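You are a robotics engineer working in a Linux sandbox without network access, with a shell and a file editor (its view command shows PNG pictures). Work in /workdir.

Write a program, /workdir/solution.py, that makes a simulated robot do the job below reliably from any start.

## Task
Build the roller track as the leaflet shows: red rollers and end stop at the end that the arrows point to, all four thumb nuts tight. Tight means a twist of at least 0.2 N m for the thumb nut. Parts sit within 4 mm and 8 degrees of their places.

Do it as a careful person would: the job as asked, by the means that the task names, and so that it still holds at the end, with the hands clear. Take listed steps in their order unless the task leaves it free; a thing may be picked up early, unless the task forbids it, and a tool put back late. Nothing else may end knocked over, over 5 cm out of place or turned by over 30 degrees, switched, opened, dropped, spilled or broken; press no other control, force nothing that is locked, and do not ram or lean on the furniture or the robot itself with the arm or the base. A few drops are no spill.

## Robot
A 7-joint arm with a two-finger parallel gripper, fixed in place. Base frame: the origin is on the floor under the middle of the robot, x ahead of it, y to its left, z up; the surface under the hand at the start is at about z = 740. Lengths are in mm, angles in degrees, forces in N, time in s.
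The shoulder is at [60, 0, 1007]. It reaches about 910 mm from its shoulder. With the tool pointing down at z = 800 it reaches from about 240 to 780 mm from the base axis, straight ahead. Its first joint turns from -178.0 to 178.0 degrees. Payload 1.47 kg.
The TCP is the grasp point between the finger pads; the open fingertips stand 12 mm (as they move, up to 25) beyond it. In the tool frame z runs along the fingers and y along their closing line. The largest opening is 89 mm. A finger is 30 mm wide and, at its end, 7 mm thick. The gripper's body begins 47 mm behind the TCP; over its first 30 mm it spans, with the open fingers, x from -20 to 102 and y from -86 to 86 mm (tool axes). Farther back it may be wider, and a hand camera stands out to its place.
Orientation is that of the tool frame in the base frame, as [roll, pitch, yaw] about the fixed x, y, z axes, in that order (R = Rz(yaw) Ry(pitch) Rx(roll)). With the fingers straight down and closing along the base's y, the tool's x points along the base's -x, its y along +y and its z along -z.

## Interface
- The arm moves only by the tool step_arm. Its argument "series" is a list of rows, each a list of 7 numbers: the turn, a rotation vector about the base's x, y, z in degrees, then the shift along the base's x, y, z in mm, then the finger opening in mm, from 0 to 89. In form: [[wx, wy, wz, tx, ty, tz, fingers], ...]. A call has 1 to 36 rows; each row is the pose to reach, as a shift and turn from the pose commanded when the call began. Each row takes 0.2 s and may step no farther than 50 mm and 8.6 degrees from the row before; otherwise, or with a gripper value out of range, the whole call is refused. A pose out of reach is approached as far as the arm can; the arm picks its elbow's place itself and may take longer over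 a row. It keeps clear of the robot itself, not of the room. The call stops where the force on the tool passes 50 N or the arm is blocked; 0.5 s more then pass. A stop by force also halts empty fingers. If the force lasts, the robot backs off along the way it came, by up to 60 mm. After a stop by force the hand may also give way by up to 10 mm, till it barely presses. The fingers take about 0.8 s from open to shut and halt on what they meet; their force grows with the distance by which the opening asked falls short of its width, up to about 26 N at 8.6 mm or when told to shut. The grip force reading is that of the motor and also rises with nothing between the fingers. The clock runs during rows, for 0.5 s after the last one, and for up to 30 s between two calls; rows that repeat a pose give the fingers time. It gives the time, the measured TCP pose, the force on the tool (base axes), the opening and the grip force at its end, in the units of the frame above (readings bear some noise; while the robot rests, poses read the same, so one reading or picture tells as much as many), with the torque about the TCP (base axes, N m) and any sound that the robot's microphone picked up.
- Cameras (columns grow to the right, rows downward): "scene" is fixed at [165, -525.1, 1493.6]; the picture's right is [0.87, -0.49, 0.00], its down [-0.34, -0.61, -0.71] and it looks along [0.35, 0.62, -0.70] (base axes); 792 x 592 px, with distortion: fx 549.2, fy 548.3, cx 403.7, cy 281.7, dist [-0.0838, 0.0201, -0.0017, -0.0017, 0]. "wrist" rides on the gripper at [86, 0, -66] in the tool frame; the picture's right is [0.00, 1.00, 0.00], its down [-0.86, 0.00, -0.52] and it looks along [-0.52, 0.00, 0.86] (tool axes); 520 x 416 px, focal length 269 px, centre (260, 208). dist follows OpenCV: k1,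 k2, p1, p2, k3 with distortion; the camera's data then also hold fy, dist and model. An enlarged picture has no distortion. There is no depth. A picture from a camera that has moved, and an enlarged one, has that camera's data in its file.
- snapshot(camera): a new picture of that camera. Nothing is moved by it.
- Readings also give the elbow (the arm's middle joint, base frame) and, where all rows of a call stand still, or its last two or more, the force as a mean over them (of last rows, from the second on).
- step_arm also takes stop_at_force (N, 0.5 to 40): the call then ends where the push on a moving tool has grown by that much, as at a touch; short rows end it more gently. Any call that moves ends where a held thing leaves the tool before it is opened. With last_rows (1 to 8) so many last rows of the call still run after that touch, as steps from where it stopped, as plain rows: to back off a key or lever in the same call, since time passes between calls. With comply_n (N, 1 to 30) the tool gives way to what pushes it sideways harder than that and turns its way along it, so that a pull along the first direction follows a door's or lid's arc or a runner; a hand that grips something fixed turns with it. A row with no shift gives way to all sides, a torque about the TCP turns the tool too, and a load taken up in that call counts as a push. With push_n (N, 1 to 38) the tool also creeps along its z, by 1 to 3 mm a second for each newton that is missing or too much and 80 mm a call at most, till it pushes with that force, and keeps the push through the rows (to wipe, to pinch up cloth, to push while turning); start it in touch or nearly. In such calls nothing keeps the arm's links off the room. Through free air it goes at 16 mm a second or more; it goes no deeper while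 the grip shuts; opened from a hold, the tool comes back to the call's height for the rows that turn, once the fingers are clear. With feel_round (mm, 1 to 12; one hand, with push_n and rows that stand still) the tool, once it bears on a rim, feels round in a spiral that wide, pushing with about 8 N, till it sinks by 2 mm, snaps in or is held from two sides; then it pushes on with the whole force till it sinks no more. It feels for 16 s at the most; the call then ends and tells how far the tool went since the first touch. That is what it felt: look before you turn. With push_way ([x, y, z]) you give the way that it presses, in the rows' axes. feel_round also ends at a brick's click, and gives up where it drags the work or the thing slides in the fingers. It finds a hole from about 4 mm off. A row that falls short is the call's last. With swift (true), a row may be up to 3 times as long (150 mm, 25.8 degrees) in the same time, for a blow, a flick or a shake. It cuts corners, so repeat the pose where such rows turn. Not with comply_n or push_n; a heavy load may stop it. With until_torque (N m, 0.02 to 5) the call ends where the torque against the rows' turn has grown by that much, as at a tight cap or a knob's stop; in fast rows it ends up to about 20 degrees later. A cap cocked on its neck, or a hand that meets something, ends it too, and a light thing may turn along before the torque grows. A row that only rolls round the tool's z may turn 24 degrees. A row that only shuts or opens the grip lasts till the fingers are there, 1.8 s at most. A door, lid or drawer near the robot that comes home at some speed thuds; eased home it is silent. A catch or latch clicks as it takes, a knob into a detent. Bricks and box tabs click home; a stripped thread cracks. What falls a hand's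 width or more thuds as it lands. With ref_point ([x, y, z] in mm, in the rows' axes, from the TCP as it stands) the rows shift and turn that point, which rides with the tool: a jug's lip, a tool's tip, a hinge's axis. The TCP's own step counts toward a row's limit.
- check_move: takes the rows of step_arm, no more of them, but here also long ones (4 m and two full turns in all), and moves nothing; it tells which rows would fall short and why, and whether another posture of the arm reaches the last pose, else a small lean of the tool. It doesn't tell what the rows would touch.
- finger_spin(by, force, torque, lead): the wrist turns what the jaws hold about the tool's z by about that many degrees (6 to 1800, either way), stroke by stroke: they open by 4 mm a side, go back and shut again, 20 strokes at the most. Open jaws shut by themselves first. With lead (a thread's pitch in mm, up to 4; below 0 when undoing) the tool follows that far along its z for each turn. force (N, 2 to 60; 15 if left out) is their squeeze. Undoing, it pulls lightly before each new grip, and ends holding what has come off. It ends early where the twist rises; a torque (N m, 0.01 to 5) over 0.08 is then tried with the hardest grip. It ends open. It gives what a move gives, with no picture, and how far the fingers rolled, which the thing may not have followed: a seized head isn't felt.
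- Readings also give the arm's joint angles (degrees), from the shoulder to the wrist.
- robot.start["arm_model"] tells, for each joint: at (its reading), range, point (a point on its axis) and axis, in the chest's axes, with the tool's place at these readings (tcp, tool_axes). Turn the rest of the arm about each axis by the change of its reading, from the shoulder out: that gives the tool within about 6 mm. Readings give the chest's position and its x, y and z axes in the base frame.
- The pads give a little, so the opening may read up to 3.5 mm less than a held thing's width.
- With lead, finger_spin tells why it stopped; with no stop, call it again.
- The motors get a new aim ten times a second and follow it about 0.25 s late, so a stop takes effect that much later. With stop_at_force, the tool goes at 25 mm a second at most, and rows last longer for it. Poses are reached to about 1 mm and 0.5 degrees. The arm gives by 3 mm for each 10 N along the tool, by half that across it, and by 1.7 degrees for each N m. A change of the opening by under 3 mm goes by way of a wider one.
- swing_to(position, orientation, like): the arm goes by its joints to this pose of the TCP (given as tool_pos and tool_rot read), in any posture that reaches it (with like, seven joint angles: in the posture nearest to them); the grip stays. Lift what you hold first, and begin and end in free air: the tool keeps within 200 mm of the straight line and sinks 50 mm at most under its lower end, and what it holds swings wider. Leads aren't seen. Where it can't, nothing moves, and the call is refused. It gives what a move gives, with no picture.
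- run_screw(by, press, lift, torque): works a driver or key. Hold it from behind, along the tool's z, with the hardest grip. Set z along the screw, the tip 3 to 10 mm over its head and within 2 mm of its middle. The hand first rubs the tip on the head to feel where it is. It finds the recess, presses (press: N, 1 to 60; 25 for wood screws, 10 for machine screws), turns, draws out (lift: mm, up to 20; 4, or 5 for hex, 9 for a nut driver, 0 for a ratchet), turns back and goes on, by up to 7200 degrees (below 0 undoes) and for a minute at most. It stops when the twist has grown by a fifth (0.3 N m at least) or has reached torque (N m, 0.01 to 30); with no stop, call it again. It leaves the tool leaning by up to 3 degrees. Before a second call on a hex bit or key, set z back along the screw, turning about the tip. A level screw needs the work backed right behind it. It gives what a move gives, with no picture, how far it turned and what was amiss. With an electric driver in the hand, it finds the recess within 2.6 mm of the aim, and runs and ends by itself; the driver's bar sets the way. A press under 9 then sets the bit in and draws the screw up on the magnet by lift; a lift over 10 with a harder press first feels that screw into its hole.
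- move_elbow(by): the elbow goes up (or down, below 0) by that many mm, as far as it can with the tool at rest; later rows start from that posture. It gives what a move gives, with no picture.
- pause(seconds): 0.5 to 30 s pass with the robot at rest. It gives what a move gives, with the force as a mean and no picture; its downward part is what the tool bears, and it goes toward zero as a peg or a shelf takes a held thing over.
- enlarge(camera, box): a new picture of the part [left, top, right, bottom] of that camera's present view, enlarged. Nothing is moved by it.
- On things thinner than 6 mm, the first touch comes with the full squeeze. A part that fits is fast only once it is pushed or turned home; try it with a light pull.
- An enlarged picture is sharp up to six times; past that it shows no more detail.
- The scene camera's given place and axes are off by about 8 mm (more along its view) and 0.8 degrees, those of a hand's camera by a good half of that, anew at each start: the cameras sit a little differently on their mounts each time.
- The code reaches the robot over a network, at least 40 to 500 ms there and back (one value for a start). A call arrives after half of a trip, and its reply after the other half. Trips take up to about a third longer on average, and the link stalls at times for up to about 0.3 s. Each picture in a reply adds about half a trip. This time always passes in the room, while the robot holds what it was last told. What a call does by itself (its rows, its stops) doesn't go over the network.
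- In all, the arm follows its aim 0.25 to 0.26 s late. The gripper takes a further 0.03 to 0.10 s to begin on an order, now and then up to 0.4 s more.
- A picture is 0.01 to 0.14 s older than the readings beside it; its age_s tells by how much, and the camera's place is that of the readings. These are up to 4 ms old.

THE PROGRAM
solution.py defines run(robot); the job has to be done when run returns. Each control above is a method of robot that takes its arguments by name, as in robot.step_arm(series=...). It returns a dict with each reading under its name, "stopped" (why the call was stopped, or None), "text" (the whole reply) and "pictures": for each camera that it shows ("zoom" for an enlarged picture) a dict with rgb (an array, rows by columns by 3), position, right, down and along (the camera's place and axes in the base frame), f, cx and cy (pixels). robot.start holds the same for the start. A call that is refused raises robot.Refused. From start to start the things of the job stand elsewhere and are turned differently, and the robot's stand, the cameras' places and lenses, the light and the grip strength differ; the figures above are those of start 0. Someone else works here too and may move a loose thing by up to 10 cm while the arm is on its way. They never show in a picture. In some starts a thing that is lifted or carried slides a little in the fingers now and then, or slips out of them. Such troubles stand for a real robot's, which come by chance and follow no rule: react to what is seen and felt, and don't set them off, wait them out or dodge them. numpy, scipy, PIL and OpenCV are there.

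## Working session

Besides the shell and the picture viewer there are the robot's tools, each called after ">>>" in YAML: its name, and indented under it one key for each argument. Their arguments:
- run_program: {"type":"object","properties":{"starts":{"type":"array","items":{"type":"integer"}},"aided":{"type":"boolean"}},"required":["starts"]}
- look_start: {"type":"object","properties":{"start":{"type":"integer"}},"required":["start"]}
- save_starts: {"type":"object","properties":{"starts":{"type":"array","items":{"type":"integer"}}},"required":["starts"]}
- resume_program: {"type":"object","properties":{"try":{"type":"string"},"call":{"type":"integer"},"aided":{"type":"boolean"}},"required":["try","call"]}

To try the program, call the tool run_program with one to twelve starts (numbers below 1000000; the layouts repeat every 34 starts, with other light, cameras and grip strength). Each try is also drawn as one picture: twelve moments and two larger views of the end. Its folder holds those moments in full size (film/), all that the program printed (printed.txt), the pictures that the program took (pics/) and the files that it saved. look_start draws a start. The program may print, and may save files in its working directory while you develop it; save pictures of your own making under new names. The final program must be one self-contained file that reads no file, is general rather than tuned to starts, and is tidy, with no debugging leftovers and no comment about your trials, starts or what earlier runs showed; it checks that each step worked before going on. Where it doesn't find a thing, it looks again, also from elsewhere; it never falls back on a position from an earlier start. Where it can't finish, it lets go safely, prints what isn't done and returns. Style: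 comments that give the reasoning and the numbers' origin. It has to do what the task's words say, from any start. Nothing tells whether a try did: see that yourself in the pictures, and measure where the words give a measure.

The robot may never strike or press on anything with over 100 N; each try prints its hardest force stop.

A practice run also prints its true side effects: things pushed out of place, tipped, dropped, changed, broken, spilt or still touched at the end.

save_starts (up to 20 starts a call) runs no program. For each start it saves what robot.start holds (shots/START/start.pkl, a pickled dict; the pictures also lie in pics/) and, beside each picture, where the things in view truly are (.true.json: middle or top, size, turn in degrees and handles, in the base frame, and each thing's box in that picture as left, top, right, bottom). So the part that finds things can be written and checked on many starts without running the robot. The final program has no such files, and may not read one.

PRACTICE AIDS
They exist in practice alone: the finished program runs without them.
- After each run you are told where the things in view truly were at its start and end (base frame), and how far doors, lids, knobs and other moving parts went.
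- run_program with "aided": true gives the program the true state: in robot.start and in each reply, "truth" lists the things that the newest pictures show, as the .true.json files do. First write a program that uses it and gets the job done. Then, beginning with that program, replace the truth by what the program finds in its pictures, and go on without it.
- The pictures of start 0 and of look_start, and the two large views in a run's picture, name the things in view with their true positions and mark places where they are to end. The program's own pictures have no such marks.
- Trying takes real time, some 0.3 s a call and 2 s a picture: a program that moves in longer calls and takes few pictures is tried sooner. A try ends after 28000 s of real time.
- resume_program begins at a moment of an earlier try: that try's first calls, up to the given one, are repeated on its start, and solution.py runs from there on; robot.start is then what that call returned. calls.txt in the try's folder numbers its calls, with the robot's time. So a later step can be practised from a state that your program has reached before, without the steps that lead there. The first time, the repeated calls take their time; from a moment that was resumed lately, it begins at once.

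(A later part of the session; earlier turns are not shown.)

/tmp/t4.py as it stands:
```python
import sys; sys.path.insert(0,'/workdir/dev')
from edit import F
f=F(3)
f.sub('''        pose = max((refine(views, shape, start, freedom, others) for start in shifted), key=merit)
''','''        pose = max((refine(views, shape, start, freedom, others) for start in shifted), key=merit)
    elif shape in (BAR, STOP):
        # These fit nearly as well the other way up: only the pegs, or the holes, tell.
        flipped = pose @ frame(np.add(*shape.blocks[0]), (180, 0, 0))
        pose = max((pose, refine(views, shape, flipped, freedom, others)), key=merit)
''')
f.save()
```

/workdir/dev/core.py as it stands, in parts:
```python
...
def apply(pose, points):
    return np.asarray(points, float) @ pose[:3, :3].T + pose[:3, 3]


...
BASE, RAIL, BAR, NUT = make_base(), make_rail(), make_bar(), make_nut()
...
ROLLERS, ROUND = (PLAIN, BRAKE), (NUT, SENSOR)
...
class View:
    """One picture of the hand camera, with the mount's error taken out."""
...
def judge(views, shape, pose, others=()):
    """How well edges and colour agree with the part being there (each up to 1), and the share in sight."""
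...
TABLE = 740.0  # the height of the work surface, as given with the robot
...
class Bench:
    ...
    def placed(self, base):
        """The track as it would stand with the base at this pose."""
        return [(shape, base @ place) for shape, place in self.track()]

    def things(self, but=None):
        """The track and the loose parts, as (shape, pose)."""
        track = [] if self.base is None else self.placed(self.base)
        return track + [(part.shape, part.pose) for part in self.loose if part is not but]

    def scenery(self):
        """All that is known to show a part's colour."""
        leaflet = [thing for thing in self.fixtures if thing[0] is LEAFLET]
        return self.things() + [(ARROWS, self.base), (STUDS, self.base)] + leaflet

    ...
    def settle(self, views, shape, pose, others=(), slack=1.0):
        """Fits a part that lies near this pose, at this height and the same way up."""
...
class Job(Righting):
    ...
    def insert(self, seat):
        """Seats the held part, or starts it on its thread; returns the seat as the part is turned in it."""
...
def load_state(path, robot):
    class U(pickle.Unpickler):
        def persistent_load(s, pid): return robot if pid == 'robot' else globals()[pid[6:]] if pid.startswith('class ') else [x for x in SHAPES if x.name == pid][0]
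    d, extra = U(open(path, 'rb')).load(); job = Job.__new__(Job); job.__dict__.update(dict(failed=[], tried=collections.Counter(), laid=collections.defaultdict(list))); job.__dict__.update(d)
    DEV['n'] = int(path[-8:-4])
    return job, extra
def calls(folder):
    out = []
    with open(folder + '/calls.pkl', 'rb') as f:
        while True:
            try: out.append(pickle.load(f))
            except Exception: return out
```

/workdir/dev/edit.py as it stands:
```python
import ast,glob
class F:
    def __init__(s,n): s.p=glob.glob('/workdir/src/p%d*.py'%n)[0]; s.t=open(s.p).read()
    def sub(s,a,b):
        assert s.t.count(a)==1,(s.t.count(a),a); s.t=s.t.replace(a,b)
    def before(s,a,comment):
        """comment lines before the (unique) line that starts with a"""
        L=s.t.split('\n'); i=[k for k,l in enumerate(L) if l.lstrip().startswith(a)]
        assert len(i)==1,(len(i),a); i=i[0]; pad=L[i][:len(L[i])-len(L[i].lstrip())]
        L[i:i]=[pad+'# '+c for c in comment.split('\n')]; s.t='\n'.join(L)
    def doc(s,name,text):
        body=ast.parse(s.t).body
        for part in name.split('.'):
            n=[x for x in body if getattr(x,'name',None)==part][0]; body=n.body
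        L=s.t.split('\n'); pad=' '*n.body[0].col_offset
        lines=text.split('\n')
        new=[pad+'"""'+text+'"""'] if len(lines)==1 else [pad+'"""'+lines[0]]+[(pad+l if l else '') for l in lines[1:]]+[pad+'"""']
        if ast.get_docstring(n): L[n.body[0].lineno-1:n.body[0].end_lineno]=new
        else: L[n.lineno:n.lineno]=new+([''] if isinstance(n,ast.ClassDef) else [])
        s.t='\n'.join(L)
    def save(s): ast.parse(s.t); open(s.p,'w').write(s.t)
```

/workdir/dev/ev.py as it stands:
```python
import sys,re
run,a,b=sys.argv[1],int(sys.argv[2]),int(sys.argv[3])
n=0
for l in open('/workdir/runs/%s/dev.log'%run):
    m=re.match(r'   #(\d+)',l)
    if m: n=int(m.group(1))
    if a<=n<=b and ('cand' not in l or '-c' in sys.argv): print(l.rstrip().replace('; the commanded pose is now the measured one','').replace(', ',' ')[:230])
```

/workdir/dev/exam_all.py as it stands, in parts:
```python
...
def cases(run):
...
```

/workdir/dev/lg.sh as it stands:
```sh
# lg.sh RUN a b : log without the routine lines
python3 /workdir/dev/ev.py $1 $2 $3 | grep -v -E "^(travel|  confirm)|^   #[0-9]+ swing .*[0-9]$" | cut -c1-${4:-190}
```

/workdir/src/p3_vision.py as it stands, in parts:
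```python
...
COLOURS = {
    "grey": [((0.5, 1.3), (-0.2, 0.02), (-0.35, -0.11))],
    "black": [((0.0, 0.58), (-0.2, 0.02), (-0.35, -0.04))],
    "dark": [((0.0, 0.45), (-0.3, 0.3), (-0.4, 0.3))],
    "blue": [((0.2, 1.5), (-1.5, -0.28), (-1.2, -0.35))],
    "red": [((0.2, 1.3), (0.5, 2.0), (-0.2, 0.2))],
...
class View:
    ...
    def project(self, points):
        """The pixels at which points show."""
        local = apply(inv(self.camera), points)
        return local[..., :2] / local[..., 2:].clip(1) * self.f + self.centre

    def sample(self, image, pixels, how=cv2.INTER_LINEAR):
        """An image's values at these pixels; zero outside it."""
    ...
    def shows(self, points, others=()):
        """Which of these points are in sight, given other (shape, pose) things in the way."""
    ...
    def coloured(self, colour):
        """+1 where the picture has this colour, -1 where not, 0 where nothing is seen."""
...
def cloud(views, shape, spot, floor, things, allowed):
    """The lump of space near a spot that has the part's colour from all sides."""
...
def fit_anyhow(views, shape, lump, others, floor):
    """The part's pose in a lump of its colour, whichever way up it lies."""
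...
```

```bash
cd /workdir && bash dev/lg.sh 033_start247 225 360 260 | grep -E "^(=====|measure|lower|TROUBLE|grasp|check|seated|base crept|shove|bar )" | cut -c1-175 | awk '!/^measure/ || !(m++%3)' | head -60; grep -E "^base " runs/033_start247/dev.log | head -3 | cut -c1-200; ls runs/033_start247/fit | sed -n '85,110p' | tr '\n' ' '
```

```text
check plain roller 0.56 1.00 1.00 moved [0.25 1.15 0.13] [-0.   -0.    0.32] err [nan nan nan nan]
grasp 1.67 34 [ 0.    1.81 20.73] [  0.     7.85 179.83]
check plain roller 0.56 1.00 1.00 moved [0.43 0.17 0.1 ] [ 0.   -0.    0.08] err [nan nan nan nan]
measure (0.55 0.74 1.00) slid [ 0.33 -0.09 -0.13] [-0.   -0.15  0.11] base 0.74 [ 0.26 -0.23  0.3 ] 0.03 err [nan nan nan nan]
lower -0.13 [-0.7 0.6 0.7] [0.03 0.05 0.0] [ 0.34 -0.74  0.13]
base crept [-0.17 -0.08  0.23] 0.03 0.73 [nan nan nan nan]
seated plain roller 0.76 1.00 [-1.01  0.13  0.2 ] [ 0.   -0.13  0.08] err [nan nan nan nan]
===== 10 guide bar 242 tilt 0.00 [-341.91  -55.49   -0.52]
grasp 0.24 30 [ 0.    0.   29.63] [-0.  0.  0.]
check guide bar 0.91 1.00 0.83 moved [-0.67  0.72  0.25] [-0.   0.   0.1] err [nan nan nan nan]
grasp 0.00 30 [ 0.    0.   29.63] [-0.  0.  0.]
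check guide bar 0.90 0.99 0.81 moved [ 0.07 -0.05  0.09] [ 0.   -0.   -0.01] err [nan nan nan nan]
measure (0.94 0.94 0.75) slid [0.07 0.02 0.16] [-0.   -0.12  0.03] base 0.78 [0.24 0.09 0.88] 0.05 err [nan nan nan nan]
lower 21.96 [-0.5 0.7 -0.6] [0.0 0.01 -0.02] [ -1.53  -0.22 -21.96]
lower 21.83 [-0.8 0.8 -0.6] [0.02 0.0 0.02] [ -1.14  -0.29 -21.82]
measure (0.93 0.94 0.75) slid [-0.03  0.   -0.06] [-0.    0.05 -0.  ] base 0.76 [0.07 0.28 0.93] -0.02 err [nan nan nan nan]
lower 23.27 [0.8 2.5 1.6] [-0.06 -0.02 -0.03] [ -1.43  -0.63 -23.27]
measure (0.94 0.95 0.75) slid [0.04 0.01 0.07] [-0.   -0.06  0.02] base 0.78 [0.08 0.01 1.02] 0.06 err [nan nan nan nan]
lower 21.96 [-1.1 -0.7 -0.5] [0.0 0.01 -0.02] [ -0.46  -0.55 -21.95]
lower 22.41 [0.1 0.2 0.1] [0.02 -0.02 -0.01] [ -1.12  -0.2  -22.41]
measure (0.93 0.95 0.75) slid [-0.03  0.   -0.08] [-0.    0.07 -0.02] base 0.76 [ 0.16 -0.1   0.92] -0.04 err [nan nan nan nan]
lower 22.65 [-1.0 -0.2 -0.7] [-0.04 -0.01 -0.03] [ -0.85  -0.85 -22.65]
TROUBLE the guide bar does not go in 298
seated plain roller 0.63 1.00 [-0.43  0.19 -0.01] [-0.    0.06  0.15] err [nan nan nan nan]
seated plain roller 0.62 1.00 [-0.65 -0.67 -0.61] [-0.    0.01  0.23] err [nan nan nan nan]
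seated red roller 0.62 1.00 [-0.49  0.27  0.12] [0.   0.12 0.02] err [nan nan nan nan]
seated plain roller 0.66 1.00 [ 0.43 -0.71 -0.57] [-0.    0.14  0.1 ] err [nan nan nan nan]
seated plain roller 0.59 1.00 [-1.1  -0.6  -0.38] [0.   0.05 0.25] err [nan nan nan nan]
seated red roller 0.58 1.00 [-1.02  0.08  0.22] [-0.    0.05  0.01] err [nan nan nan nan]
seated plain roller 0.60 1.00 [-0.21  0.13 -0.24] [-0.    0.03 -0.06] err [nan nan nan nan]
seated plain roller 0.63 1.00 [-0.84  0.35 -0.13] [0.   0.07 0.08] err [nan nan nan nan]
===== 10 guide bar 334 tilt 0.00 [-342.19  -55.55   -0.19]
grasp 0.38 30 [ 0.    0.   29.63] [-0.  0.  0.]
check guide bar 0.89 1.00 0.83 moved [-0.11 -0.38  0.1 ] [0.   0.   0.02] err [nan nan nan nan]
grasp 0.00 30 [ 0.    0.   29.63] [-0.  0.  0.]
check guide bar 0.90 1.00 0.81 moved [0.01 0.07 0.08] [-0.   -0.    0.01] err [nan nan nan nan]
measure (0.93 0.98 0.75) slid [0.1  0.01 0.15] [ 0.   -0.1  -0.03] base 0.80 [-0.08  0.12  0.47] 0.03 err [nan nan nan nan]
lower -0.02 [-0.3 0.6 0.6] [-0.19 0.02 -0.06] [-0.35 -0.04  0.02]
shove [6.4 -0.8 -3.3]
base crept [-0.03  0.2   0.23] -0.06 0.76 [nan nan nan nan]
seated guide bar 0.88 1.00 [0.26 0.77 0.21] [ 0.   -0.09  0.05] err [nan nan nan nan]
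bar [-0.26 46.23 40.21] -179.95 -1.00
===== 11 guide bar 352 tilt 0.00 [-400.09  -36.5    -1.04]
grasp 0.18 30 [ 0.    0.   29.63] [-0.  0.  0.]
check guide bar 0.88 1.00 0.83 moved [-0.07 -0.41  0.37] [0.   0.   0.02] err [nan nan nan nan]
grasp 0.00 30 [ 0.    0.   29.63] [-0.  0.  0.]
check guide bar 0.90 1.00 0.81 moved [-0.03 -0.22  0.56] [0.   0.   0.01] err [nan nan nan nan]
base [ 522.62 -113.28  740.25] -90.94 (0.63 0.99 1.00) 10 [ 4.38  0.24 -0.27] [-0.21  0.29  0.26]
base crept [-0.16 -0.02  0.13] 0.02 0.80 [nan nan nan nan]
base crept [-0.04 -0.21  0.43] -0.05 0.70 [nan nan nan nan]
0380.jpg 0382.jpg 0414.jpg 0416.jpg 0418.jpg 0424.jpg 0426.jpg 0458.jpg 0460.jpg 0462.jpg 0468.jpg 0470.jpg 0502.jpg 0505.jpg 0529.jpg 0531.jpg 0533.jpg 0539.jpg 0541.jpg 0573.jpg 0575.jpg 0577.jpg 0584.jpg 0586.jpg 0592.jpg 0594.jpg 
```

```bash
cd /workdir && for r in runs/033_start* runs/025_start*; do echo $r $(awk '/^=====/{n=$3" "$4} /^lower/{ if ($2>2.5 && n!="thumb nut") c[n]++} END{for(k in c) printf "%s:%d; ",k,c[k]}' $r/dev.log) "| tries of nuts:" $(grep -c "^thread" $r/dev.log); done
```

```text
runs/033_start238 | tries of nuts: 4
runs/033_start239 | tries of nuts: 3
runs/033_start240 | tries of nuts: 4
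runs/033_start241 | tries of nuts: 4
runs/033_start242 tray sensor:1; | tries of nuts: 4
runs/033_start243 | tries of nuts: 4
runs/033_start244 | tries of nuts: 4
runs/033_start245 | tries of nuts: 4
runs/033_start246 | tries of nuts: 4
runs/033_start247 sensor bridge:1; red roller:1; guide bar:6; | tries of nuts: 4
runs/033_start248 notched rail:1; | tries of nuts: 4
runs/033_start249 notched rail:1; | tries of nuts: 4
runs/025_start136 | tries of nuts: 4
runs/025_start137 sensor bridge:1; | tries of nuts: 4
runs/025_start138 | tries of nuts: 4
runs/025_start139 end stop:4; guide bar:2; | tries of nuts: 4
runs/025_start140 guide bar:2; | tries of nuts: 0
runs/025_start141 | tries of nuts: 4
runs/025_start142 red roller:1; guide bar:1; | tries of nuts: 4
runs/025_start143 | tries of nuts: 0
runs/025_start144 | tries of nuts: 4
runs/025_start145 | tries of nuts: 5
runs/025_start146 red roller:2; | tries of nuts: 4
runs/025_start147 | tries of nuts: 4
```

```bash
cd /workdir && python3 dev/ev.py 033_start247 252 272 | cut -c1-200 | grep -v "^travel"; echo; python3 dev/ev.py 033_start247 341 349 | cut -c1-200 | grep -v "^travel"
```

```text
   #252 swing  t 452.40 [569.6 -114.6 850.7] [-179.7 0.0 -90.9] F [0.4 0.1 -0.1] g 18.10 27.20
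measure (0.93 0.94 0.75) slid [-0.24  0.15  0.16] [-0.02 -0.03  0.02] base 0.76 [0.13 0.43 0.57] -0.11 err [nan nan nan nan]
   #254 step_ [0.0 -0.0 -0.1 0.3 -0.5 -10.4 0.0] t 455.90 [569.2 -114.3 840.1] [-179.7 0.0 -90.8] F [-0.6 0.5 -0.7] g 18.10 27.90
measure (0.94 0.94 0.75) slid [0.07 0.02 0.16] [-0.   -0.12  0.03] base 0.78 [0.24 0.09 0.88] 0.05 err [nan nan nan nan]
   #256 step_ [0.1 -0.0 0.0 0.1 -0.2 0.2 0.0] t 457.90 [569.1 -114.4 839.8] [-179.7 0.0 -90.8] F [0.1 1.1 -1.0] g 18.10 27.80
   #257 step_ [0.0 0.0 0.0 0.0 0.0 -33.0 0.0] t 460.00 [569.6 -114.5 832.6] [-179.7 0.0 -90.9] F [-0.5 0.7 -0.6] g 18.10 27.70 stopped in row 6: the force
lower 21.96 [-0.5 0.7 -0.6] [0.0 0.01 -0.02] [ -1.53  -0.22 -21.96]
   #258 step_ [-0.0 -0.0 0.0 0.0 0.0 8.0 0.0] t 461.30 [569.0 -114.8 842.0] [179.9 0.3 -90.9] F [-0.1 -0.3 -1.5] g 18.10 28.40
   #259 step_ [-0.0 -0.0 0.0 0.0 0.0 9.4 0.0] t 462.40 [569.8 -115.4 850.9] [179.9 0.3 -90.9] F [-0.7 0.0 -0.7] g 18.10 27.90
   #260 swing  t 463.50 [569.4 -115.4 849.3] [179.9 0.3 -90.9] F [0.0 0.9 -0.9] g 18.10 28.00
measure (0.93 0.94 0.75) slid [-0.01 -0.   -0.04] [-0.    0.05  0.01] base 0.77 [0.16 0.3  0.78] -0.05 err [nan nan nan nan]
   #262 step_ [-0.0 -0.0 -0.1 0.3 -0.2 -10.0 0.0] t 466.30 [570.1 -115.5 839.5] [179.9 0.3 -90.9] F [-0.7 -0.4 -0.7] g 18.10 28.20
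measure (0.94 0.94 0.75) slid [ 0.03 -0.01  0.07] [-0.   -0.06  0.02] base 0.78 [-0.14 -0.37  0.94] 0.03 err [nan nan nan nan]
   #264 step_ [0.1 -0.0 0.0 -0.4 0.2 0.1 0.0] t 468.30 [568.5 -116.0 839.4] [179.9 0.3 -90.9] F [-1.5 -0.5 -0.5] g 18.10 27.70
   #265 step_ [0.0 0.0 0.0 0.0 0.0 -33.0 0.0] t 470.30 [569.6 -114.9 832.5] [179.8 0.3 -90.9] F [-0.8 0.8 -0.6] g 18.10 27.70 stopped in row 6: the force
lower 21.83 [-0.8 0.8 -0.6] [0.02 0.0 0.02] [ -1.14  -0.29 -21.82]
   #266 step_ [0.0 -0.0 0.0 0.0 0.0 8.2 0.0] t 471.70 [570.6 -115.7 840.7] [179.9 0.3 -90.9] F [0.1 0.9 -0.1] g 18.10 27.60
   #267 step_ [0.0 -0.0 0.0 0.0 0.0 9.3 0.0] t 472.80 [569.9 -115.3 850.8] [179.9 0.3 -90.9] F [-0.2 -0.4 -0.6] g 18.10 27.70
   #268 swing  t 473.90 [569.7 -115.5 848.9] [179.9 0.3 -90.9] F [0.4 -0.2 -0.5] g 18.10 27.80
measure (0.93 0.94 0.75) slid [-0.03  0.   -0.06] [-0.    0.05 -0.  ] base 0.76 [0.07 0.28 0.93] -0.02 err [nan nan nan nan]
   #270 step_ [-0.1 -0.0 -0.0 0.3 -0.9 -9.8 0.0] t 476.60 [569.4 -117.1 839.0] [179.9 0.3 -90.9] F [0.3 -0.3 -0.4] g 18.10 28.00
measure (0.94 0.96 0.75) slid [0.07 0.01 0.11] [-0.   -0.08  0.02] base 0.78 [-0.06 -0.09  0.95] 0.06 err [nan nan nan nan]
   #272 step_ [0.1 -0.0 0.0 -0.1 0.1 -0.1 0.0] t 478.50 [569.2 -117.1 839.6] [179.9 0.3 -90.9] F [-0.3 -0.6 -1.2] g 18.10 28.00

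   #341 step_ [-0.0 -0.0 -0.0 0.0 0.0 16.0 0.0] t 604.30 [472.3 228.7 786.2] [-179.8 -0.1 179.9] F [-0.3 0.2 -0.5] g 18.00 28.10
   #342 step_ [-0.0 -0.0 -0.0 0.0 0.0 64.0 0.0] t 605.80 [472.5 229.7 850.1] [-179.8 -0.2 179.9] F [0.7 0.3 -0.7] g 18.00 27.90
   #343 swing  t 607.80 [569.8 -115.3 849.6] [-179.7 -0.1 88.8] F [0.0 -1.1 -0.8] g 18.00 27.90
measure (0.89 0.97 0.75) slid [0.27 0.2  0.3 ] [-0.02 -0.3  -0.12] base 0.78 [-0.41 -0.33  0.16] 0.10 err [nan nan nan nan]
   #345 step_ [-0.3 0.0 0.2 -0.1 0.4 -10.8 0.0] t 610.50 [569.7 -115.2 839.1] [179.9 0.1 88.9] F [0.6 -1.1 -0.6] g 18.00 28.10
measure (0.93 0.98 0.75) slid [0.1  0.01 0.15] [ 0.   -0.1  -0.03] base 0.80 [-0.08  0.12  0.47] 0.03 err [nan nan nan nan]
   #347 step_ [-0.1 0.0 0.1 0.1 0.1 0.2 0.0] t 612.60 [569.5 -115.1 838.7] [179.9 0.1 88.8] F [-0.9 -0.3 -0.7] g 18.00 28.20
   #348 step_ [0.0 0.0 0.0 0.0 0.0 -33.0 0.0] t 615.90 [569.4 -114.6 810.1] [180.0 0.0 88.9] F [-0.3 0.6 0.6] g 18.00 27.40 stopped in row 12: the force
lower -0.02 [-0.3 0.6 0.6] [-0.19 0.02 -0.06] [-0.35 -0.04  0.02]
   #349 step_ [0.0 0.0 -0.0 -3.5 0.1 0.0 0.0] t 617.20 [568.1 -113.8 811.7] [179.8 0.5 88.9] F [6.4 -0.8 -3.3] g 18.00 28.20
shove [6.4 -0.8 -3.3]
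```

```bash
cd /workdir && python3 - <<'E'
import glob,re,numpy as np,collections
rows=[];S=[]
for f in sorted(glob.glob('runs/0[23]*/dev.log')):
    if f[5:8]<'024': continue
    c=collections.defaultdict(list)
    for l in open(f):
        m=re.match(r'  cand (thumb nut|tray sensor) \[(.*?)\] (\S+) (\S+)',l)
        if m: c[m[1]].append((np.array(m[2].split(),float),float(m[3]),float(m[4])))
    nuts=sorted(c['thumb nut'],key=lambda n:-(n[1]+.3*n[2]))
    for p,e,col in nuts:
        for q,e2,c2 in c['tray sensor']:
            if np.linalg.norm(p-q)<14 and (e>.48 and col>.4 or e2>.48 and c2>.4): rows.append((round(e+.3*col-e2-.3*c2,2),e,col,e2,c2,f[5:17],p.round().tolist()))
rows.sort(key=lambda r:abs(r[0]))
print(len(rows)); [print(r) for r in rows[:12]]
D=collections.defaultdict(list)
for f in sorted(glob.glob('runs/0[23]*/dev.log')):
    n=None
    for l in open(f):
        if l.startswith('====='): n=' '.join(l.split()[2:4])
        if l.startswith('lower') and float(l.split()[1])>2.5 and n!='thumb nut': D[n].append(round(float(l.split()[1]),1))
for k,v in D.items(): print(k,sorted(v))
E
ls dev; cat dev/sol_drill.py | head -40
```

```text
363
(0.03, 0.8, 1.0, 0.77, 1.0, '028_start172', [434.0, 126.0, 740.0])
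(-0.03, 0.5, 1.0, 0.63, 0.67, '028_start177', [378.0, -122.0, 740.0])
(0.04, 0.65, 1.0, 0.61, 1.0, '025_start145', [303.0, 115.0, 740.0])
(0.05, 0.77, 1.0, 0.72, 1.0, '025_start139', [426.0, 125.0, 740.0])
(0.05, 0.82, 1.0, 0.78, 0.95, '033_start240', [435.0, 125.0, 740.0])
(0.07, 0.9, 1.0, 0.83, 1.0, '030_start178', [428.0, 218.0, 740.0])
(0.07, 0.89, 1.0, 0.82, 1.0, '033_start246', [427.0, 217.0, 740.0])
(0.09, 0.77, 1.0, 0.68, 1.0, '027_start3/d', [424.0, 127.0, 740.0])
(0.09, 0.75, 1.0, 0.66, 1.0, '028_start173', [424.0, 126.0, 740.0])
(0.13, 0.75, 1.0, 0.65, 0.9, '030_start173', [424.0, 127.0, 740.0])
(0.13, 0.82, 1.0, 0.71, 0.92, '033_start246', [444.0, 142.0, 740.0])
(-0.14, 0.58, 1.0, 0.72, 1.0, '024_start109', [375.0, -121.0, 740.0])
notched rail [3.3, 5.0, 8.4, 16.5, 18.6, 22.2, 25.3, 36.2, 45.0, 45.2, 53.1, 53.2, 54.0]
guide bar [16.5, 21.8, 22.0, 22.0, 22.4, 22.5, 22.6, 22.6, 22.7, 23.3, 23.6, 23.9]
sensor bridge [5.9, 8.4]
end stop [7.4, 7.8, 7.9, 7.9]
red roller [7.7, 8.0, 8.1, 8.1, 9.4, 10.2, 14.1]
plain roller [2.5, 7.8, 14.1]
tray sensor [8.0]
__pycache__
basic.py
build.py
core.py
dimfit.py
edit.py
ends.py
ev.py
exam.py
exam_all.py
final.py
final_v4.py
hooks.py
lg.sh
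mk.py
moved.py
moves.py
pics.py
rec.sh
replay.py
sheet.py
sol_drill.py
sol_drill2.py
sol_drop.py
sol_feel.py
sol_main.py
sol_roll.py
sol_seq.py
sol_slip.py
sol_slip_roll.py
tr.sh
vis.py
import sys
sys.path.insert(0, '/workdir/dev')
import core, traceback, inspect, zlib
from core import *
_pinches = core.pinches
def aimed_at(target):
    src = inspect.getsource(_pinches.__wrapped__).replace('np.abs(rest) + fall / 2', 'np.abs(np.abs(rest) - %d) + fall / 2' % target).replace('list(slanted_pinches()) if shape is RAIL else []', '[]')
    env = dict(vars(core)); exec(src, env); return env['pinches']
def main(job, seed):
    job.first_look()
    sets = [((RAIL, 180), (NUT, 90), (STOP, 90)), ((BAR, 90), (BRIDGE, 180), (SENSOR, 90)), ((RAIL, 90), (NUT, 180), (BRIDGE, 90)), ((BAR, 180), (STOP, 180), (SENSOR, 180))]
    for shape, target in sets[seed]:
        part = min((p for p in job.loose if p.shape is shape), key=lambda p: abs(np.linalg.norm(p.pose[:2, 3]) - 520))
        print('|', shape.name, end=' ')
        try:
            for goal in (target, 0):
                core.pinches = aimed_at(goal) if goal else _pinches
                job.tried.clear()
                for go in range(5):
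                    if abs(tilt_of(part.pose) - goal) < 12: break
                    log('=====', 'drill', shape.name, goal, tilt_of(part.pose), DEV['n']); save_state(job)
                    if not job.lay_out(part, 1.5): print('noplan', end=' '); break
                    part = job.loose[-1]
                    print('%d(%s)' % (round(tilt_of(part.pose)), error(shape, part.pose)[-1]), end=' ')
                print('/', end=' ')
        except Trouble as e:
            log('TROUBLE', e, DEV['n']); print('T:', e, end=' '); job.let_go(); job.survey(job.arm.pose[:3, 3], [shape])
def run(robot):
    DEV['cap'] = 700
    job = Job(Recorder(robot))
    import os
    seed = 0
    while True:
        try: os.mkdir('/tmp/drill_%d' % seed); break
        except FileExistsError: seed += 1
    print('set', seed % 4, end=' '); seed %= 4
    try: main(job, seed)
    except Exception as e:
        log(traceback.format_exc()); print('crashed', traceback.format_exc()[-600:])
```

```bash
cd /workdir && cat > dev/rounds.py <<'E'
# rounds.py RUNS : nut against sensor at each round part, with and without the near views
import sys; sys.path.insert(0,'/workdir/dev')
from core import *
import core, glob, multiprocessing as mp
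def one(run):
    c=calls('/workdir/runs/'+run); f=sorted(glob.glob('/workdir/runs/%s/state_0*.pkl'%run))[0]
    job,_=load_state(f,None); n=int(f[-8:-4])
    shots=[i for i in range(1,n+1) if c[i][0]=='snapshot']
    V=lambda i:View(c[i][2]['pictures']['wrist'],88.7,job.eyes)
    far=[V(i) for i in shots if c[i+1][0]!='enlarge']; near=[V(i) for i in shots if c[i+1][0]=='enlarge']
    out=[]
    for part in job.loose:
        if part.shape not in ROUND: continue
        r=[]
        for views in (far,far+near):
            track=job.placed(job.base); s=[]
            for shape in (part.shape,ROUND[part.shape is NUT]):
                pose=job.settle(views,shape,part.pose,track); e,col,_=judge(views,shape,pose,track); s+=[e,col]
            r+=[s[0],s[1],s[2],s[3],s[0]+.3*s[1]-s[2]-.3*s[3]]
        out.append((run,part.shape.name,r))
    return out
if __name__=='__main__':
    runs=[d.split('/')[-1] for a in sys.argv[1:] for d in sorted(glob.glob('/workdir/runs/%s*'%a))]
    with mp.Pool(2) as p: R=sum(p.map(one,runs),[])
    for name in ('thumb nut','tray sensor'):
        A=np.array([r for _,n,r in R if n==name]); print(name,len(A))
        for q in (0,5,50,95,100): print('  ',q,np.percentile(A,q,axis=0))
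E
OMP_NUM_THREADS=1 timeout 550 python3 dev/rounds.py 033 028 030 025
```

```text
thumb nut 168
   0 [0.6  0.76 0.34 0.   0.05 0.65 0.75 0.29 0.06 0.24]
   5 [0.69 1.   0.41 0.47 0.15 0.72 0.96 0.34 0.51 0.36]
   50 [0.8  1.   0.51 0.79 0.35 0.79 1.   0.41 0.74 0.46]
   95 [0.85 1.   0.73 0.92 0.48 0.83 1.   0.47 0.87 0.56]
   100 [0.9  1.   0.83 1.   0.61 0.85 1.   0.66 0.96 0.6 ]
tray sensor 41
   0 [0.5  0.78 0.29 0.44 0.1  0.61 0.76 0.28 0.43 0.22]
   5 [0.56 0.83 0.3  0.91 0.18 0.63 0.9  0.3  0.92 0.26]
   50 [0.67 0.98 0.42 1.   0.26 0.69 0.97 0.34 0.98 0.36]
   95 [0.76 1.   0.52 1.   0.37 0.78 0.98 0.4  1.   0.44]
   100 [0.78 1.   0.58 1.   0.4  0.78 0.99 0.43 1.   0.45]
```

```bash
cd /workdir && cat > dev/rival.py <<'E'
import sys; sys.path.insert(0,'/workdir/dev')
from exam_all import *
COLOURS['strict']=COLOURS['brass'][:1]
def one(run):
    out=[]; seen=set()
    for n,job,shape,spot,views,truth in cases(run):
        key=(shape.name,*(spot/25).round())
        if shape not in ROUND or key in seen or len(out)>5: continue
        seen.add(key); others=job.things(); r=[]
        lump=cloud(views,shape,spot,TABLE,job.scenery(),job.over_table)
        if len(lump)<20: continue
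        for s in (shape,ROUND[shape is NUT]):
            with contextlib.redirect_stdout(io.StringIO()): pose=fit_anyhow(views,s,lump,others,TABLE)
            e,c,_=judge(views,s,pose,others); pts=apply(pose,s.core)
            st=np.concatenate([v.sample(v.coloured('strict'),v.project(pts))[v.shows(pts,others)] for v in views])
            r+=[e,c,(st>0).mean() if len(st) else 0]
        out.append('%s:%d %s %s'%(run,n,shape.name,np.array(r)))
    return out
if __name__=='__main__':
    runs=[d.split('/')[-1] for a in sys.argv[1:] for d in sorted(glob.glob('/workdir/runs/%s*'%a))]
    with mp.Pool(2) as p:
        for out in p.imap(one,runs):
            for l in out: print(l,flush=True)
E
OMP_NUM_THREADS=1 timeout 570 python3 dev/rival.py 033_start239 033_start24[58] 028 030
```

```text
033_start239:279 thumb nut [0.26 0.97 0.97 0.31 0.74 0.93]
033_start239:288 thumb nut [0.33 0.83 0.83 0.31 0.5  0.78]
033_start239:300 thumb nut [0.49 0.86 0.   0.31 0.   0.  ]
033_start239:348 thumb nut [0.3  1.   0.   0.21 0.   0.  ]
033_start239:372 thumb nut [0.3  0.5  0.   0.17 0.   0.  ]
033_start239:384 thumb nut [0.53 0.22 0.   0.36 0.   0.  ]
033_start245:454 tray sensor [0.79 0.93 0.93 0.38 1.   1.  ]
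033_start248:433 thumb nut [0.72 0.97 0.97 0.46 0.65 0.97]
033_start248:488 thumb nut [0.82 1.   1.   0.47 0.9  0.94]
028_start170:68 tray sensor [0.63 1.   1.   0.27 1.   1.  ]
028_start172:401 thumb nut [0.78 0.97 0.97 0.42 0.6  0.93]
028_start172:436 thumb nut [0.82 1.   1.   0.44 0.82 0.96]
028_start172:547 tray sensor [0.7  1.   1.   0.27 1.   1.  ]
028_start172:596 tray sensor [0.8  0.92 0.93 0.34 1.   1.  ]
028_start174:397 thumb nut [0.81 1.   1.   0.47 0.97 1.  ]
028_start175:406 thumb nut [0.86 1.   1.   0.43 0.76 0.9 ]
028_start175:509 thumb nut [0.81 1.   1.   0.43 0.88 0.96]
028_start175:633 tray sensor [0.69 0.75 0.78 0.4  0.56 0.56]
028_start175:645 tray sensor [0.31 0.68 0.94 0.26 0.86 0.86]
028_start176:439 thumb nut [0.63 0.89 0.89 0.36 0.76 0.93]
028_start176:513 thumb nut [0.81 1.   1.   0.4  0.96 0.96]
028_start176:627 tray sensor [0.31 0.54 0.83 0.29 0.86 0.86]
028_start177:529 thumb nut [0.54 0.91 0.91 0.38 0.6  0.97]
028_start177:565 thumb nut [0.82 1.   1.   0.48 0.78 0.92]
030_start170:67 tray sensor [0.65 0.97 1.   0.25 1.   1.  ]
030_start170:503 thumb nut [0.82 0.97 0.97 0.52 0.52 0.78]
030_start170:557 thumb nut [0.8  1.   1.   0.44 0.76 0.9 ]
030_start170:631 tray sensor [0.77 0.92 0.93 0.34 1.   1.  ]
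030_start173:472 thumb nut [0.67 0.94 0.94 0.49 0.71 1.  ]
030_start173:527 thumb nut [0.78 1.   1.   0.51 0.89 0.97]
030_start173:595 tray sensor [0.66 0.99 1.   0.38 0.94 0.94]
030_start173:631 tray sensor [0.75 0.92 0.92 0.34 1.   1.  ]
030_start175:648 thumb nut [0.84 1.   1.   0.46 0.86 0.94]
030_start175:684 thumb nut [0.8  1.   1.   0.42 0.94 0.97]
030_start175:814 tray sensor [ 0.67  0.74  0.85 -0.09  0.6   0.6 ]
030_start175:885 tray sensor [0.63 1.   1.   0.27 0.82 0.82]
030_start175:913 tray sensor [0.76 0.92 0.92 0.33 1.   1.  ]
030_start176:484 thumb nut [0.61 1.   1.   0.35 0.83 1.  ]
030_start176:619 thumb nut [0.65 0.96 0.96 0.33 0.72 0.88]
030_start176:646 thumb nut [0.77 1.   1.   0.44 0.9  0.92]
030_start176:737 tray sensor [0.67 0.96 0.97 0.3  0.97 0.97]
030_start176:775 tray sensor [0.79 0.92 0.92 0.34 1.   1.  ]
030_start178:426 thumb nut [0.74 0.97 0.97 0.42 0.92 0.97]
030_start178:463 thumb nut [0.8  1.   1.   0.42 0.83 0.94]
030_start178:533 thumb nut [0.8  1.   1.   0.47 0.83 0.96]
030_start178:612 tray sensor [0.7  1.   1.   0.26 1.   1.  ]
030_start178:648 tray sensor [0.77 0.93 0.93 0.33 1.   1.  ]
030_start179:428 thumb nut [0.8  1.   1.   0.46 0.9  0.96]
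030_start179:459 thumb nut [0.8  1.   1.   0.49 0.96 1.  ]
030_start179:500 thumb nut [0.69 0.93 0.93 0.3  0.77 0.97]
030_start179:544 thumb nut [0.8  1.   1.   0.44 0.94 0.96]
030_start180:424 thumb nut [0.72 0.97 0.97 0.48 0.93 0.97]
030_start180:479 thumb nut [0.62 0.97 0.97 0.3  0.61 0.69]
030_start180:506 thumb nut [0.83 1.   1.   0.43 0.89 0.94]
030_start180:598 tray sensor [0.63 1.   1.   0.27 0.93 0.93]
030_start180:635 tray sensor [0.66 0.92 0.94 0.3  0.92 0.9 ]
030_start180:670 tray sensor [0.81 0.94 0.96 0.35 1.   1.  ]
030_start181:479 thumb nut [0.82 1.   1.   0.48 0.97 1.  ]
030_start182:407 thumb nut [0.73 0.93 0.93 0.45 0.9  0.94]
030_start182:482 thumb nut [0.82 1.   1.   0.44 0.9  0.92]
030_start182:527 thumb nut [0.82 1.   1.   0.48 0.99 1.  ]
```

```bash
cd /workdir && cp solution.py dev/sol_033.py && cat > solution.py <<'E'
import numpy as np
def run(robot):
    r=robot.start; print('from',r['tool_pos'],r['tool_rot'])
    for k in range(3):
        r=robot.step_arm(series=[[0,0,0,0,0,-2.0*(i+1),0] for i in range(13)],stop_at_force=5)
        print(r['tool_pos'],r['tool_rot'],r['force'],r['moment'],r['stopped'])
E
grep -n "^lower" -B1 runs/025_start139/dev.log | grep -B1 "lower \(7\|2[0-9]\)" | grep "#" | cut -c1-130; sed -n '255,259p' runs/033_start247/calls.txt | cut -c1-150
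```

```text
344-   #215 step_ [0.0, 0.0, 0.0, 0.0, 0.0, -33.0, 0.0] t 314.00 [696.7, 141.9, 833.0] [179.9, -0.2, -80.2] F [-0.3, 0.6, 0.3] g 1
354-   #223 step_ [0.0, 0.0, 0.0, 0.0, 0.0, -33.0, 0.0] t 321.60 [696.6, 142.2, 832.0] [179.9, -0.2, -80.2] F [-1.0, 0.1, -1.3] g 
419-   #268 step_ [0.0, 0.0, 0.0, 0.0, 0.0, -16.0, 0.0] t 380.70 [706.3, 77.1, 831.4] [-179.9, -0.1, 144.5] F [0.3, 0.5, 0.5] g 25
474-   #312 step_ [0.0, 0.0, 0.0, 0.0, 0.0, -16.0, 0.0] t 483.80 [684.5, 210.7, 831.0] [180.0, -0.1, 159.2] F [-1.0, -0.5, 0.5] g 
529-   #356 step_ [0.0, 0.0, 0.0, 0.0, 0.0, -16.0, 0.0] t 583.60 [614.3, 60.5, 831.4] [179.7, -0.3, 144.5] F [-0.5, 0.0, 0.4] g 25
592-   #406 step_ [0.0, 0.0, 0.0, 0.0, 0.0, -16.0, 0.0] t 707.20 [591.3, 195.0, 833.8] [180.0, 0.1, 159.2] F [-2.8, -0.3, 1.1] g 2
698-   #487 step_ [0.0, 0.0, 0.0, 0.0, 0.0, -18.0, 0.0] t 850.80 [624.0, 281.1, 832.3] [-179.8, 0.0, -170.8] F [-0.6, -0.3, -0.3] 
708-   #495 step_ [0.0, 0.0, 0.0, 0.0, 0.0, -18.0, 0.0] t 858.80 [623.9, 281.8, 832.4] [-179.8, 0.0, -170.7] F [0.0, 0.3, 0.5] g 2
718-   #503 step_ [0.0, 0.0, 0.0, 0.0, 0.0, -18.0, 0.0] t 866.90 [623.8, 281.7, 832.5] [-179.7, 0.3, -170.8] F [3.5, -0.2, 0.7] g 
728-   #511 step_ [0.0, 0.0, 0.0, 0.0, 0.0, -18.0, 0.0] t 875.20 [623.8, 281.6, 832.1] [-179.8, 0.0, -170.8] F [-1.0, -1.3, -0.5] 
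255 456.2 s snapshot
256 457.9 s step_arm
257 460.0 s step_arm
258 461.3 s step_arm
259 462.4 s step_arm
```

>>> resume_program:
  try: "033_start247"
  call: 257

```text
start 247: the program ran to its end; ended at 446 s after 3 calls; force stops 0; side effects: rt guide0 is still touched; picture: runs/034_start247/film.png
truly, at the start (base frame, mm): track base middle [522.0, -113.0, 772.0], turned -91.0 degrees; notched rail middle [500.0, 120.0, 755.0], turned 0.0 degrees; guide bar middle [472.0, 229.0, 753.0], turned 0.0 degrees; notched rail middle [520.0, 172.0, 755.0], turned -5.0 degrees; guide bar middle [492.0, 288.0, 753.0], turned 171.0 degrees; plain roller middle [386.0, -453.0, 759.0], turned 11.0 degrees; plain roller middle [427.0, -445.0, 759.0], turned 11.0 degrees; plain roller middle [510.0, -428.0, 759.0], turned 11.0 degrees; plain roller middle [551.0, -420.0, 759.0], turned 11.0 degrees; plain roller middle [633.0, -404.0, 759.0], turned 11.0 degrees; plain roller middle [675.0, -396.0, 759.0], turned 11.0 degrees; brake roller middle [469.0, -436.0, 759.0], turned 11.0 degrees; brake roller middle [592.0, -412.0, 759.0], turned 11.0 degrees; end stop middle [330.0, -205.0, 750.0], turned -6.0 degrees; sensor bridge middle [390.0, -245.0, 765.0], turned 6.0 degrees; tray sensor middle [650.0, -184.0, 755.0], turned -176.0 degrees
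truly, at the end (base frame, mm): track base middle [522.0, -113.0, 772.0], turned -91.0 degrees; notched rail middle [475.0, -113.0, 765.0], turned -91.0 degrees; guide bar middle [570.0, -115.0, 817.0], turned -91.0 degrees; notched rail middle [570.0, -115.0, 765.0], turned -91.0 degrees; guide bar middle [492.0, 288.0, 753.0], turned 171.0 degrees; plain roller middle [525.0, 6.0, 771.0], turned 89.0 degrees; plain roller middle [523.0, -28.0, 771.0], turned 89.0 degrees; plain roller middle [523.0, -63.0, 771.0], turned 89.0 degrees; plain roller middle [523.0, -97.0, 771.0], turned 89.0 degrees; plain roller middle [521.0, -131.0, 771.0], turned 89.0 degrees; plain roller middle [521.0, -165.0, 771.0], turned 89.0 degrees; brake roller middle [521.0, -233.0, 771.0], turned 89.0 degrees; brake roller middle [522.0, -199.0, 771.0], turned 89.0 degrees; end stop middle [330.0, -205.0, 750.0], turned -6.0 degrees; sensor bridge middle [390.0, -245.0, 765.0], turned 6.0 degrees; tray sensor middle [650.0, -184.0, 755.0], turned -176.0 degrees
from [570.0, -114.7, 833.4] [179.9, 0.0, -90.8]
[569.8, -114.7, 833.5] [179.8, 0.0, -90.9] [0.5, 1.6, 0.0] [0.0, 0.03, -0.03] stopped in row 4: the force on the tool changed by as much as was asked; the commanded pose now lies on the row's line, as far along as the tool got
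[570.2, -114.6, 833.3] [179.8, 0.0, -90.9] [-0.7, 0.4, 0.0] [0.02, -0.01, 0.0] stopped in row 3: the force on the tool changed by as much as was asked; the commanded pose now lies on the row's line, as far along as the tool got
[569.8, -114.7, 833.4] [179.9, 0.0, -90.8] [0.6, 1.9, 0.1] [0.01, -0.02, -0.01] stopped in row 3: the force on the tool changed by as much as was asked; the commanded pose now lies on the row's line, as far along as the tool got
```

```bash
cd /workdir && cat > solution.py <<'E'
import numpy as np
def run(robot):
    r=robot.start; print('from',r['tool_pos'],r['tool_rot'],r['t'])
    r=robot.step_arm(series=[[0,0,0,0,0,0,0]]*4,push_n=8,feel_round=2,push_way=[0,0,-1])
    print(r['t'],r['tool_pos'],r['tool_rot'],r['force'],r['moment'],r['stopped'],r['text'][-300:])
E
cat dev/sol_feel.py | head -30
```

```text
import sys
sys.path.insert(0, '/workdir/dev')
from core import *
def run(robot):
    r = Recorder(robot); arm = Arm.__new__(Arm); arm.robot = r; arm.reading = robot.start; arm.opening = 0; arm.aim = arm.pose
    print(arm.pose[:3, 3], robot.start['force'])
    arm.feel_in()
    print(arm.reading['text'])
    arm.rows([np.zeros(6)] * 3)
    print(arm.reading['text'][:200])
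    r.snapshot(camera='wrist')
```

>>> resume_program:
  try: "033_start247"
  call: 257

```text
start 247: the program ran to its end; ended at 446 s after 1 calls; force stops 0; side effects: rt guide0 is still touched; picture: runs/035_start247/film.png
truly, at the start (base frame, mm): track base middle [522.0, -113.0, 772.0], turned -91.0 degrees; notched rail middle [500.0, 120.0, 755.0], turned 0.0 degrees; guide bar middle [472.0, 229.0, 753.0], turned 0.0 degrees; notched rail middle [520.0, 172.0, 755.0], turned -5.0 degrees; guide bar middle [492.0, 288.0, 753.0], turned 171.0 degrees; plain roller middle [386.0, -453.0, 759.0], turned 11.0 degrees; plain roller middle [427.0, -445.0, 759.0], turned 11.0 degrees; plain roller middle [510.0, -428.0, 759.0], turned 11.0 degrees; plain roller middle [551.0, -420.0, 759.0], turned 11.0 degrees; plain roller middle [633.0, -404.0, 759.0], turned 11.0 degrees; plain roller middle [675.0, -396.0, 759.0], turned 11.0 degrees; brake roller middle [469.0, -436.0, 759.0], turned 11.0 degrees; brake roller middle [592.0, -412.0, 759.0], turned 11.0 degrees; end stop middle [330.0, -205.0, 750.0], turned -6.0 degrees; sensor bridge middle [390.0, -245.0, 765.0], turned 6.0 degrees; tray sensor middle [650.0, -184.0, 755.0], turned -176.0 degrees
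truly, at the end (base frame, mm): track base middle [522.0, -113.0, 772.0], turned -91.0 degrees; notched rail middle [475.0, -113.0, 765.0], turned -91.0 degrees; guide bar middle [570.0, -114.0, 794.0], turned -91.0 degrees; notched rail middle [570.0, -115.0, 765.0], turned -91.0 degrees; guide bar middle [492.0, 288.0, 753.0], turned 171.0 degrees; plain roller middle [525.0, 6.0, 771.0], turned 89.0 degrees; plain roller middle [523.0, -28.0, 771.0], turned 89.0 degrees; plain roller middle [523.0, -63.0, 771.0], turned 89.0 degrees; plain roller middle [523.0, -97.0, 771.0], turned 89.0 degrees; plain roller middle [521.0, -131.0, 771.0], turned 89.0 degrees; plain roller middle [521.0, -165.0, 771.0], turned 89.0 degrees; brake roller middle [521.0, -233.0, 771.0], turned 89.0 degrees; brake roller middle [522.0, -199.0, 771.0], turned 89.0 degrees; end stop middle [330.0, -205.0, 750.0], turned -6.0 degrees; sensor bridge middle [390.0, -245.0, 765.0], turned 6.0 degrees; tray sensor middle [650.0, -184.0, 755.0], turned -176.0 degrees
from [570.0, -114.7, 833.4] [179.9, 0.0, -90.8] 441.4
445.5 [569.5, -113.9, 810.0] [179.8, -0.1, -91.1] [-0.9, 0.3, -0.3] [-0.13, 0.0, -0.03] stopped in row 4: it sank and bears again, or is held from two sides; the commanded pose is now the measured one he tool's z of: [130.0, -290.0]
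the tool went since the first touch: [-0.4, 0.7, -23.4]
chest position: [-0.1, 0.1, 1006.7]
chest axes: [[1.0, 0.0, 0.0], [0.0, 1.0, 0.0], [0.0, 0.0, 1.0]]
stopped in row 4: it sank and bears again, or is held from two sides; the commanded pose is now the measured one
```

>>> resume_program:
  try: "025_start139"
  call: 487

```text
start 139: the program ran to its end; ended at 867 s after 1 calls; force stops 0; side effects: rt stop is still touched; picture: runs/036_start139/film.png
truly, at the start (base frame, mm): track base middle [649.0, 136.0, 772.0], turned 100.0 degrees; notched rail middle [397.0, 323.0, 755.0], turned -90.0 degrees; guide bar middle [588.0, 423.0, 753.0], turned -4.0 degrees; notched rail middle [624.0, 359.0, 755.0], turned -4.0 degrees; guide bar middle [640.0, 506.0, 753.0], turned -1.0 degrees; plain roller middle [463.0, -203.0, 759.0], turned 9.0 degrees; plain roller middle [504.0, -197.0, 759.0], turned 9.0 degrees; plain roller middle [587.0, -183.0, 759.0], turned 9.0 degrees; plain roller middle [629.0, -177.0, 759.0], turned 9.0 degrees; plain roller middle [711.0, -163.0, 759.0], turned 9.0 degrees; plain roller middle [753.0, -156.0, 759.0], turned 9.0 degrees; brake roller middle [546.0, -190.0, 759.0], turned 9.0 degrees; brake roller middle [670.0, -170.0, 759.0], turned 9.0 degrees; end stop middle [433.0, 17.0, 750.0], turned 175.0 degrees; sensor bridge middle [482.0, 16.0, 765.0], turned -1.0 degrees; tray sensor middle [489.0, 115.0, 755.0], turned -147.0 degrees
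truly, at the end (base frame, mm): track base middle [649.0, 136.0, 772.0], turned 100.0 degrees; notched rail middle [696.0, 144.0, 765.0], turned -80.0 degrees; guide bar middle [694.0, 143.0, 793.0], turned -80.0 degrees; notched rail middle [603.0, 128.0, 765.0], turned -80.0 degrees; guide bar middle [603.0, 128.0, 793.0], turned -80.0 degrees; plain roller middle [668.0, 18.0, 771.0], turned -80.0 degrees; plain roller middle [663.0, 52.0, 771.0], turned 100.0 degrees; plain roller middle [657.0, 85.0, 771.0], turned 99.0 degrees; plain roller middle [651.0, 119.0, 771.0], turned 99.0 degrees; plain roller middle [646.0, 152.0, 771.0], turned 99.0 degrees; plain roller middle [641.0, 186.0, 771.0], turned 100.0 degrees; brake roller middle [629.0, 253.0, 771.0], turned 100.0 degrees; brake roller middle [635.0, 220.0, 771.0], turned 100.0 degrees; end stop middle [624.0, 282.0, 806.0], turned -80.0 degrees; sensor bridge middle [674.0, -11.0, 821.0], turned -81.0 degrees; tray sensor middle [674.0, -11.0, 850.0], turned -167.0 degrees
from [623.7, 281.1, 832.8] [-179.8, 0.1, -170.7] 849.3
866.9 [623.7, 282.4, 824.5] [-179.9, 0.5, -170.4] [1.7, -0.8, 7.7] [-0.1, 0.3, -0.09] None  [23.3, 39.4, 4.5, 85.1, -3.7, 55.2, -160.8]
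elbow: [265.4, 93.8, 1201.4]
joints allow a turn about the tool's z of: [360.0, -30.0]
the tool went since the first touch: [-0.3, 1.3, -0.3]
chest position: [-0.3, 0.0, 1006.9]
chest axes: [[1.0, 0.0, 0.0002], [0.0, 1.0, 0.0001], [-0.0002, -0.0001, 1.0]]
```

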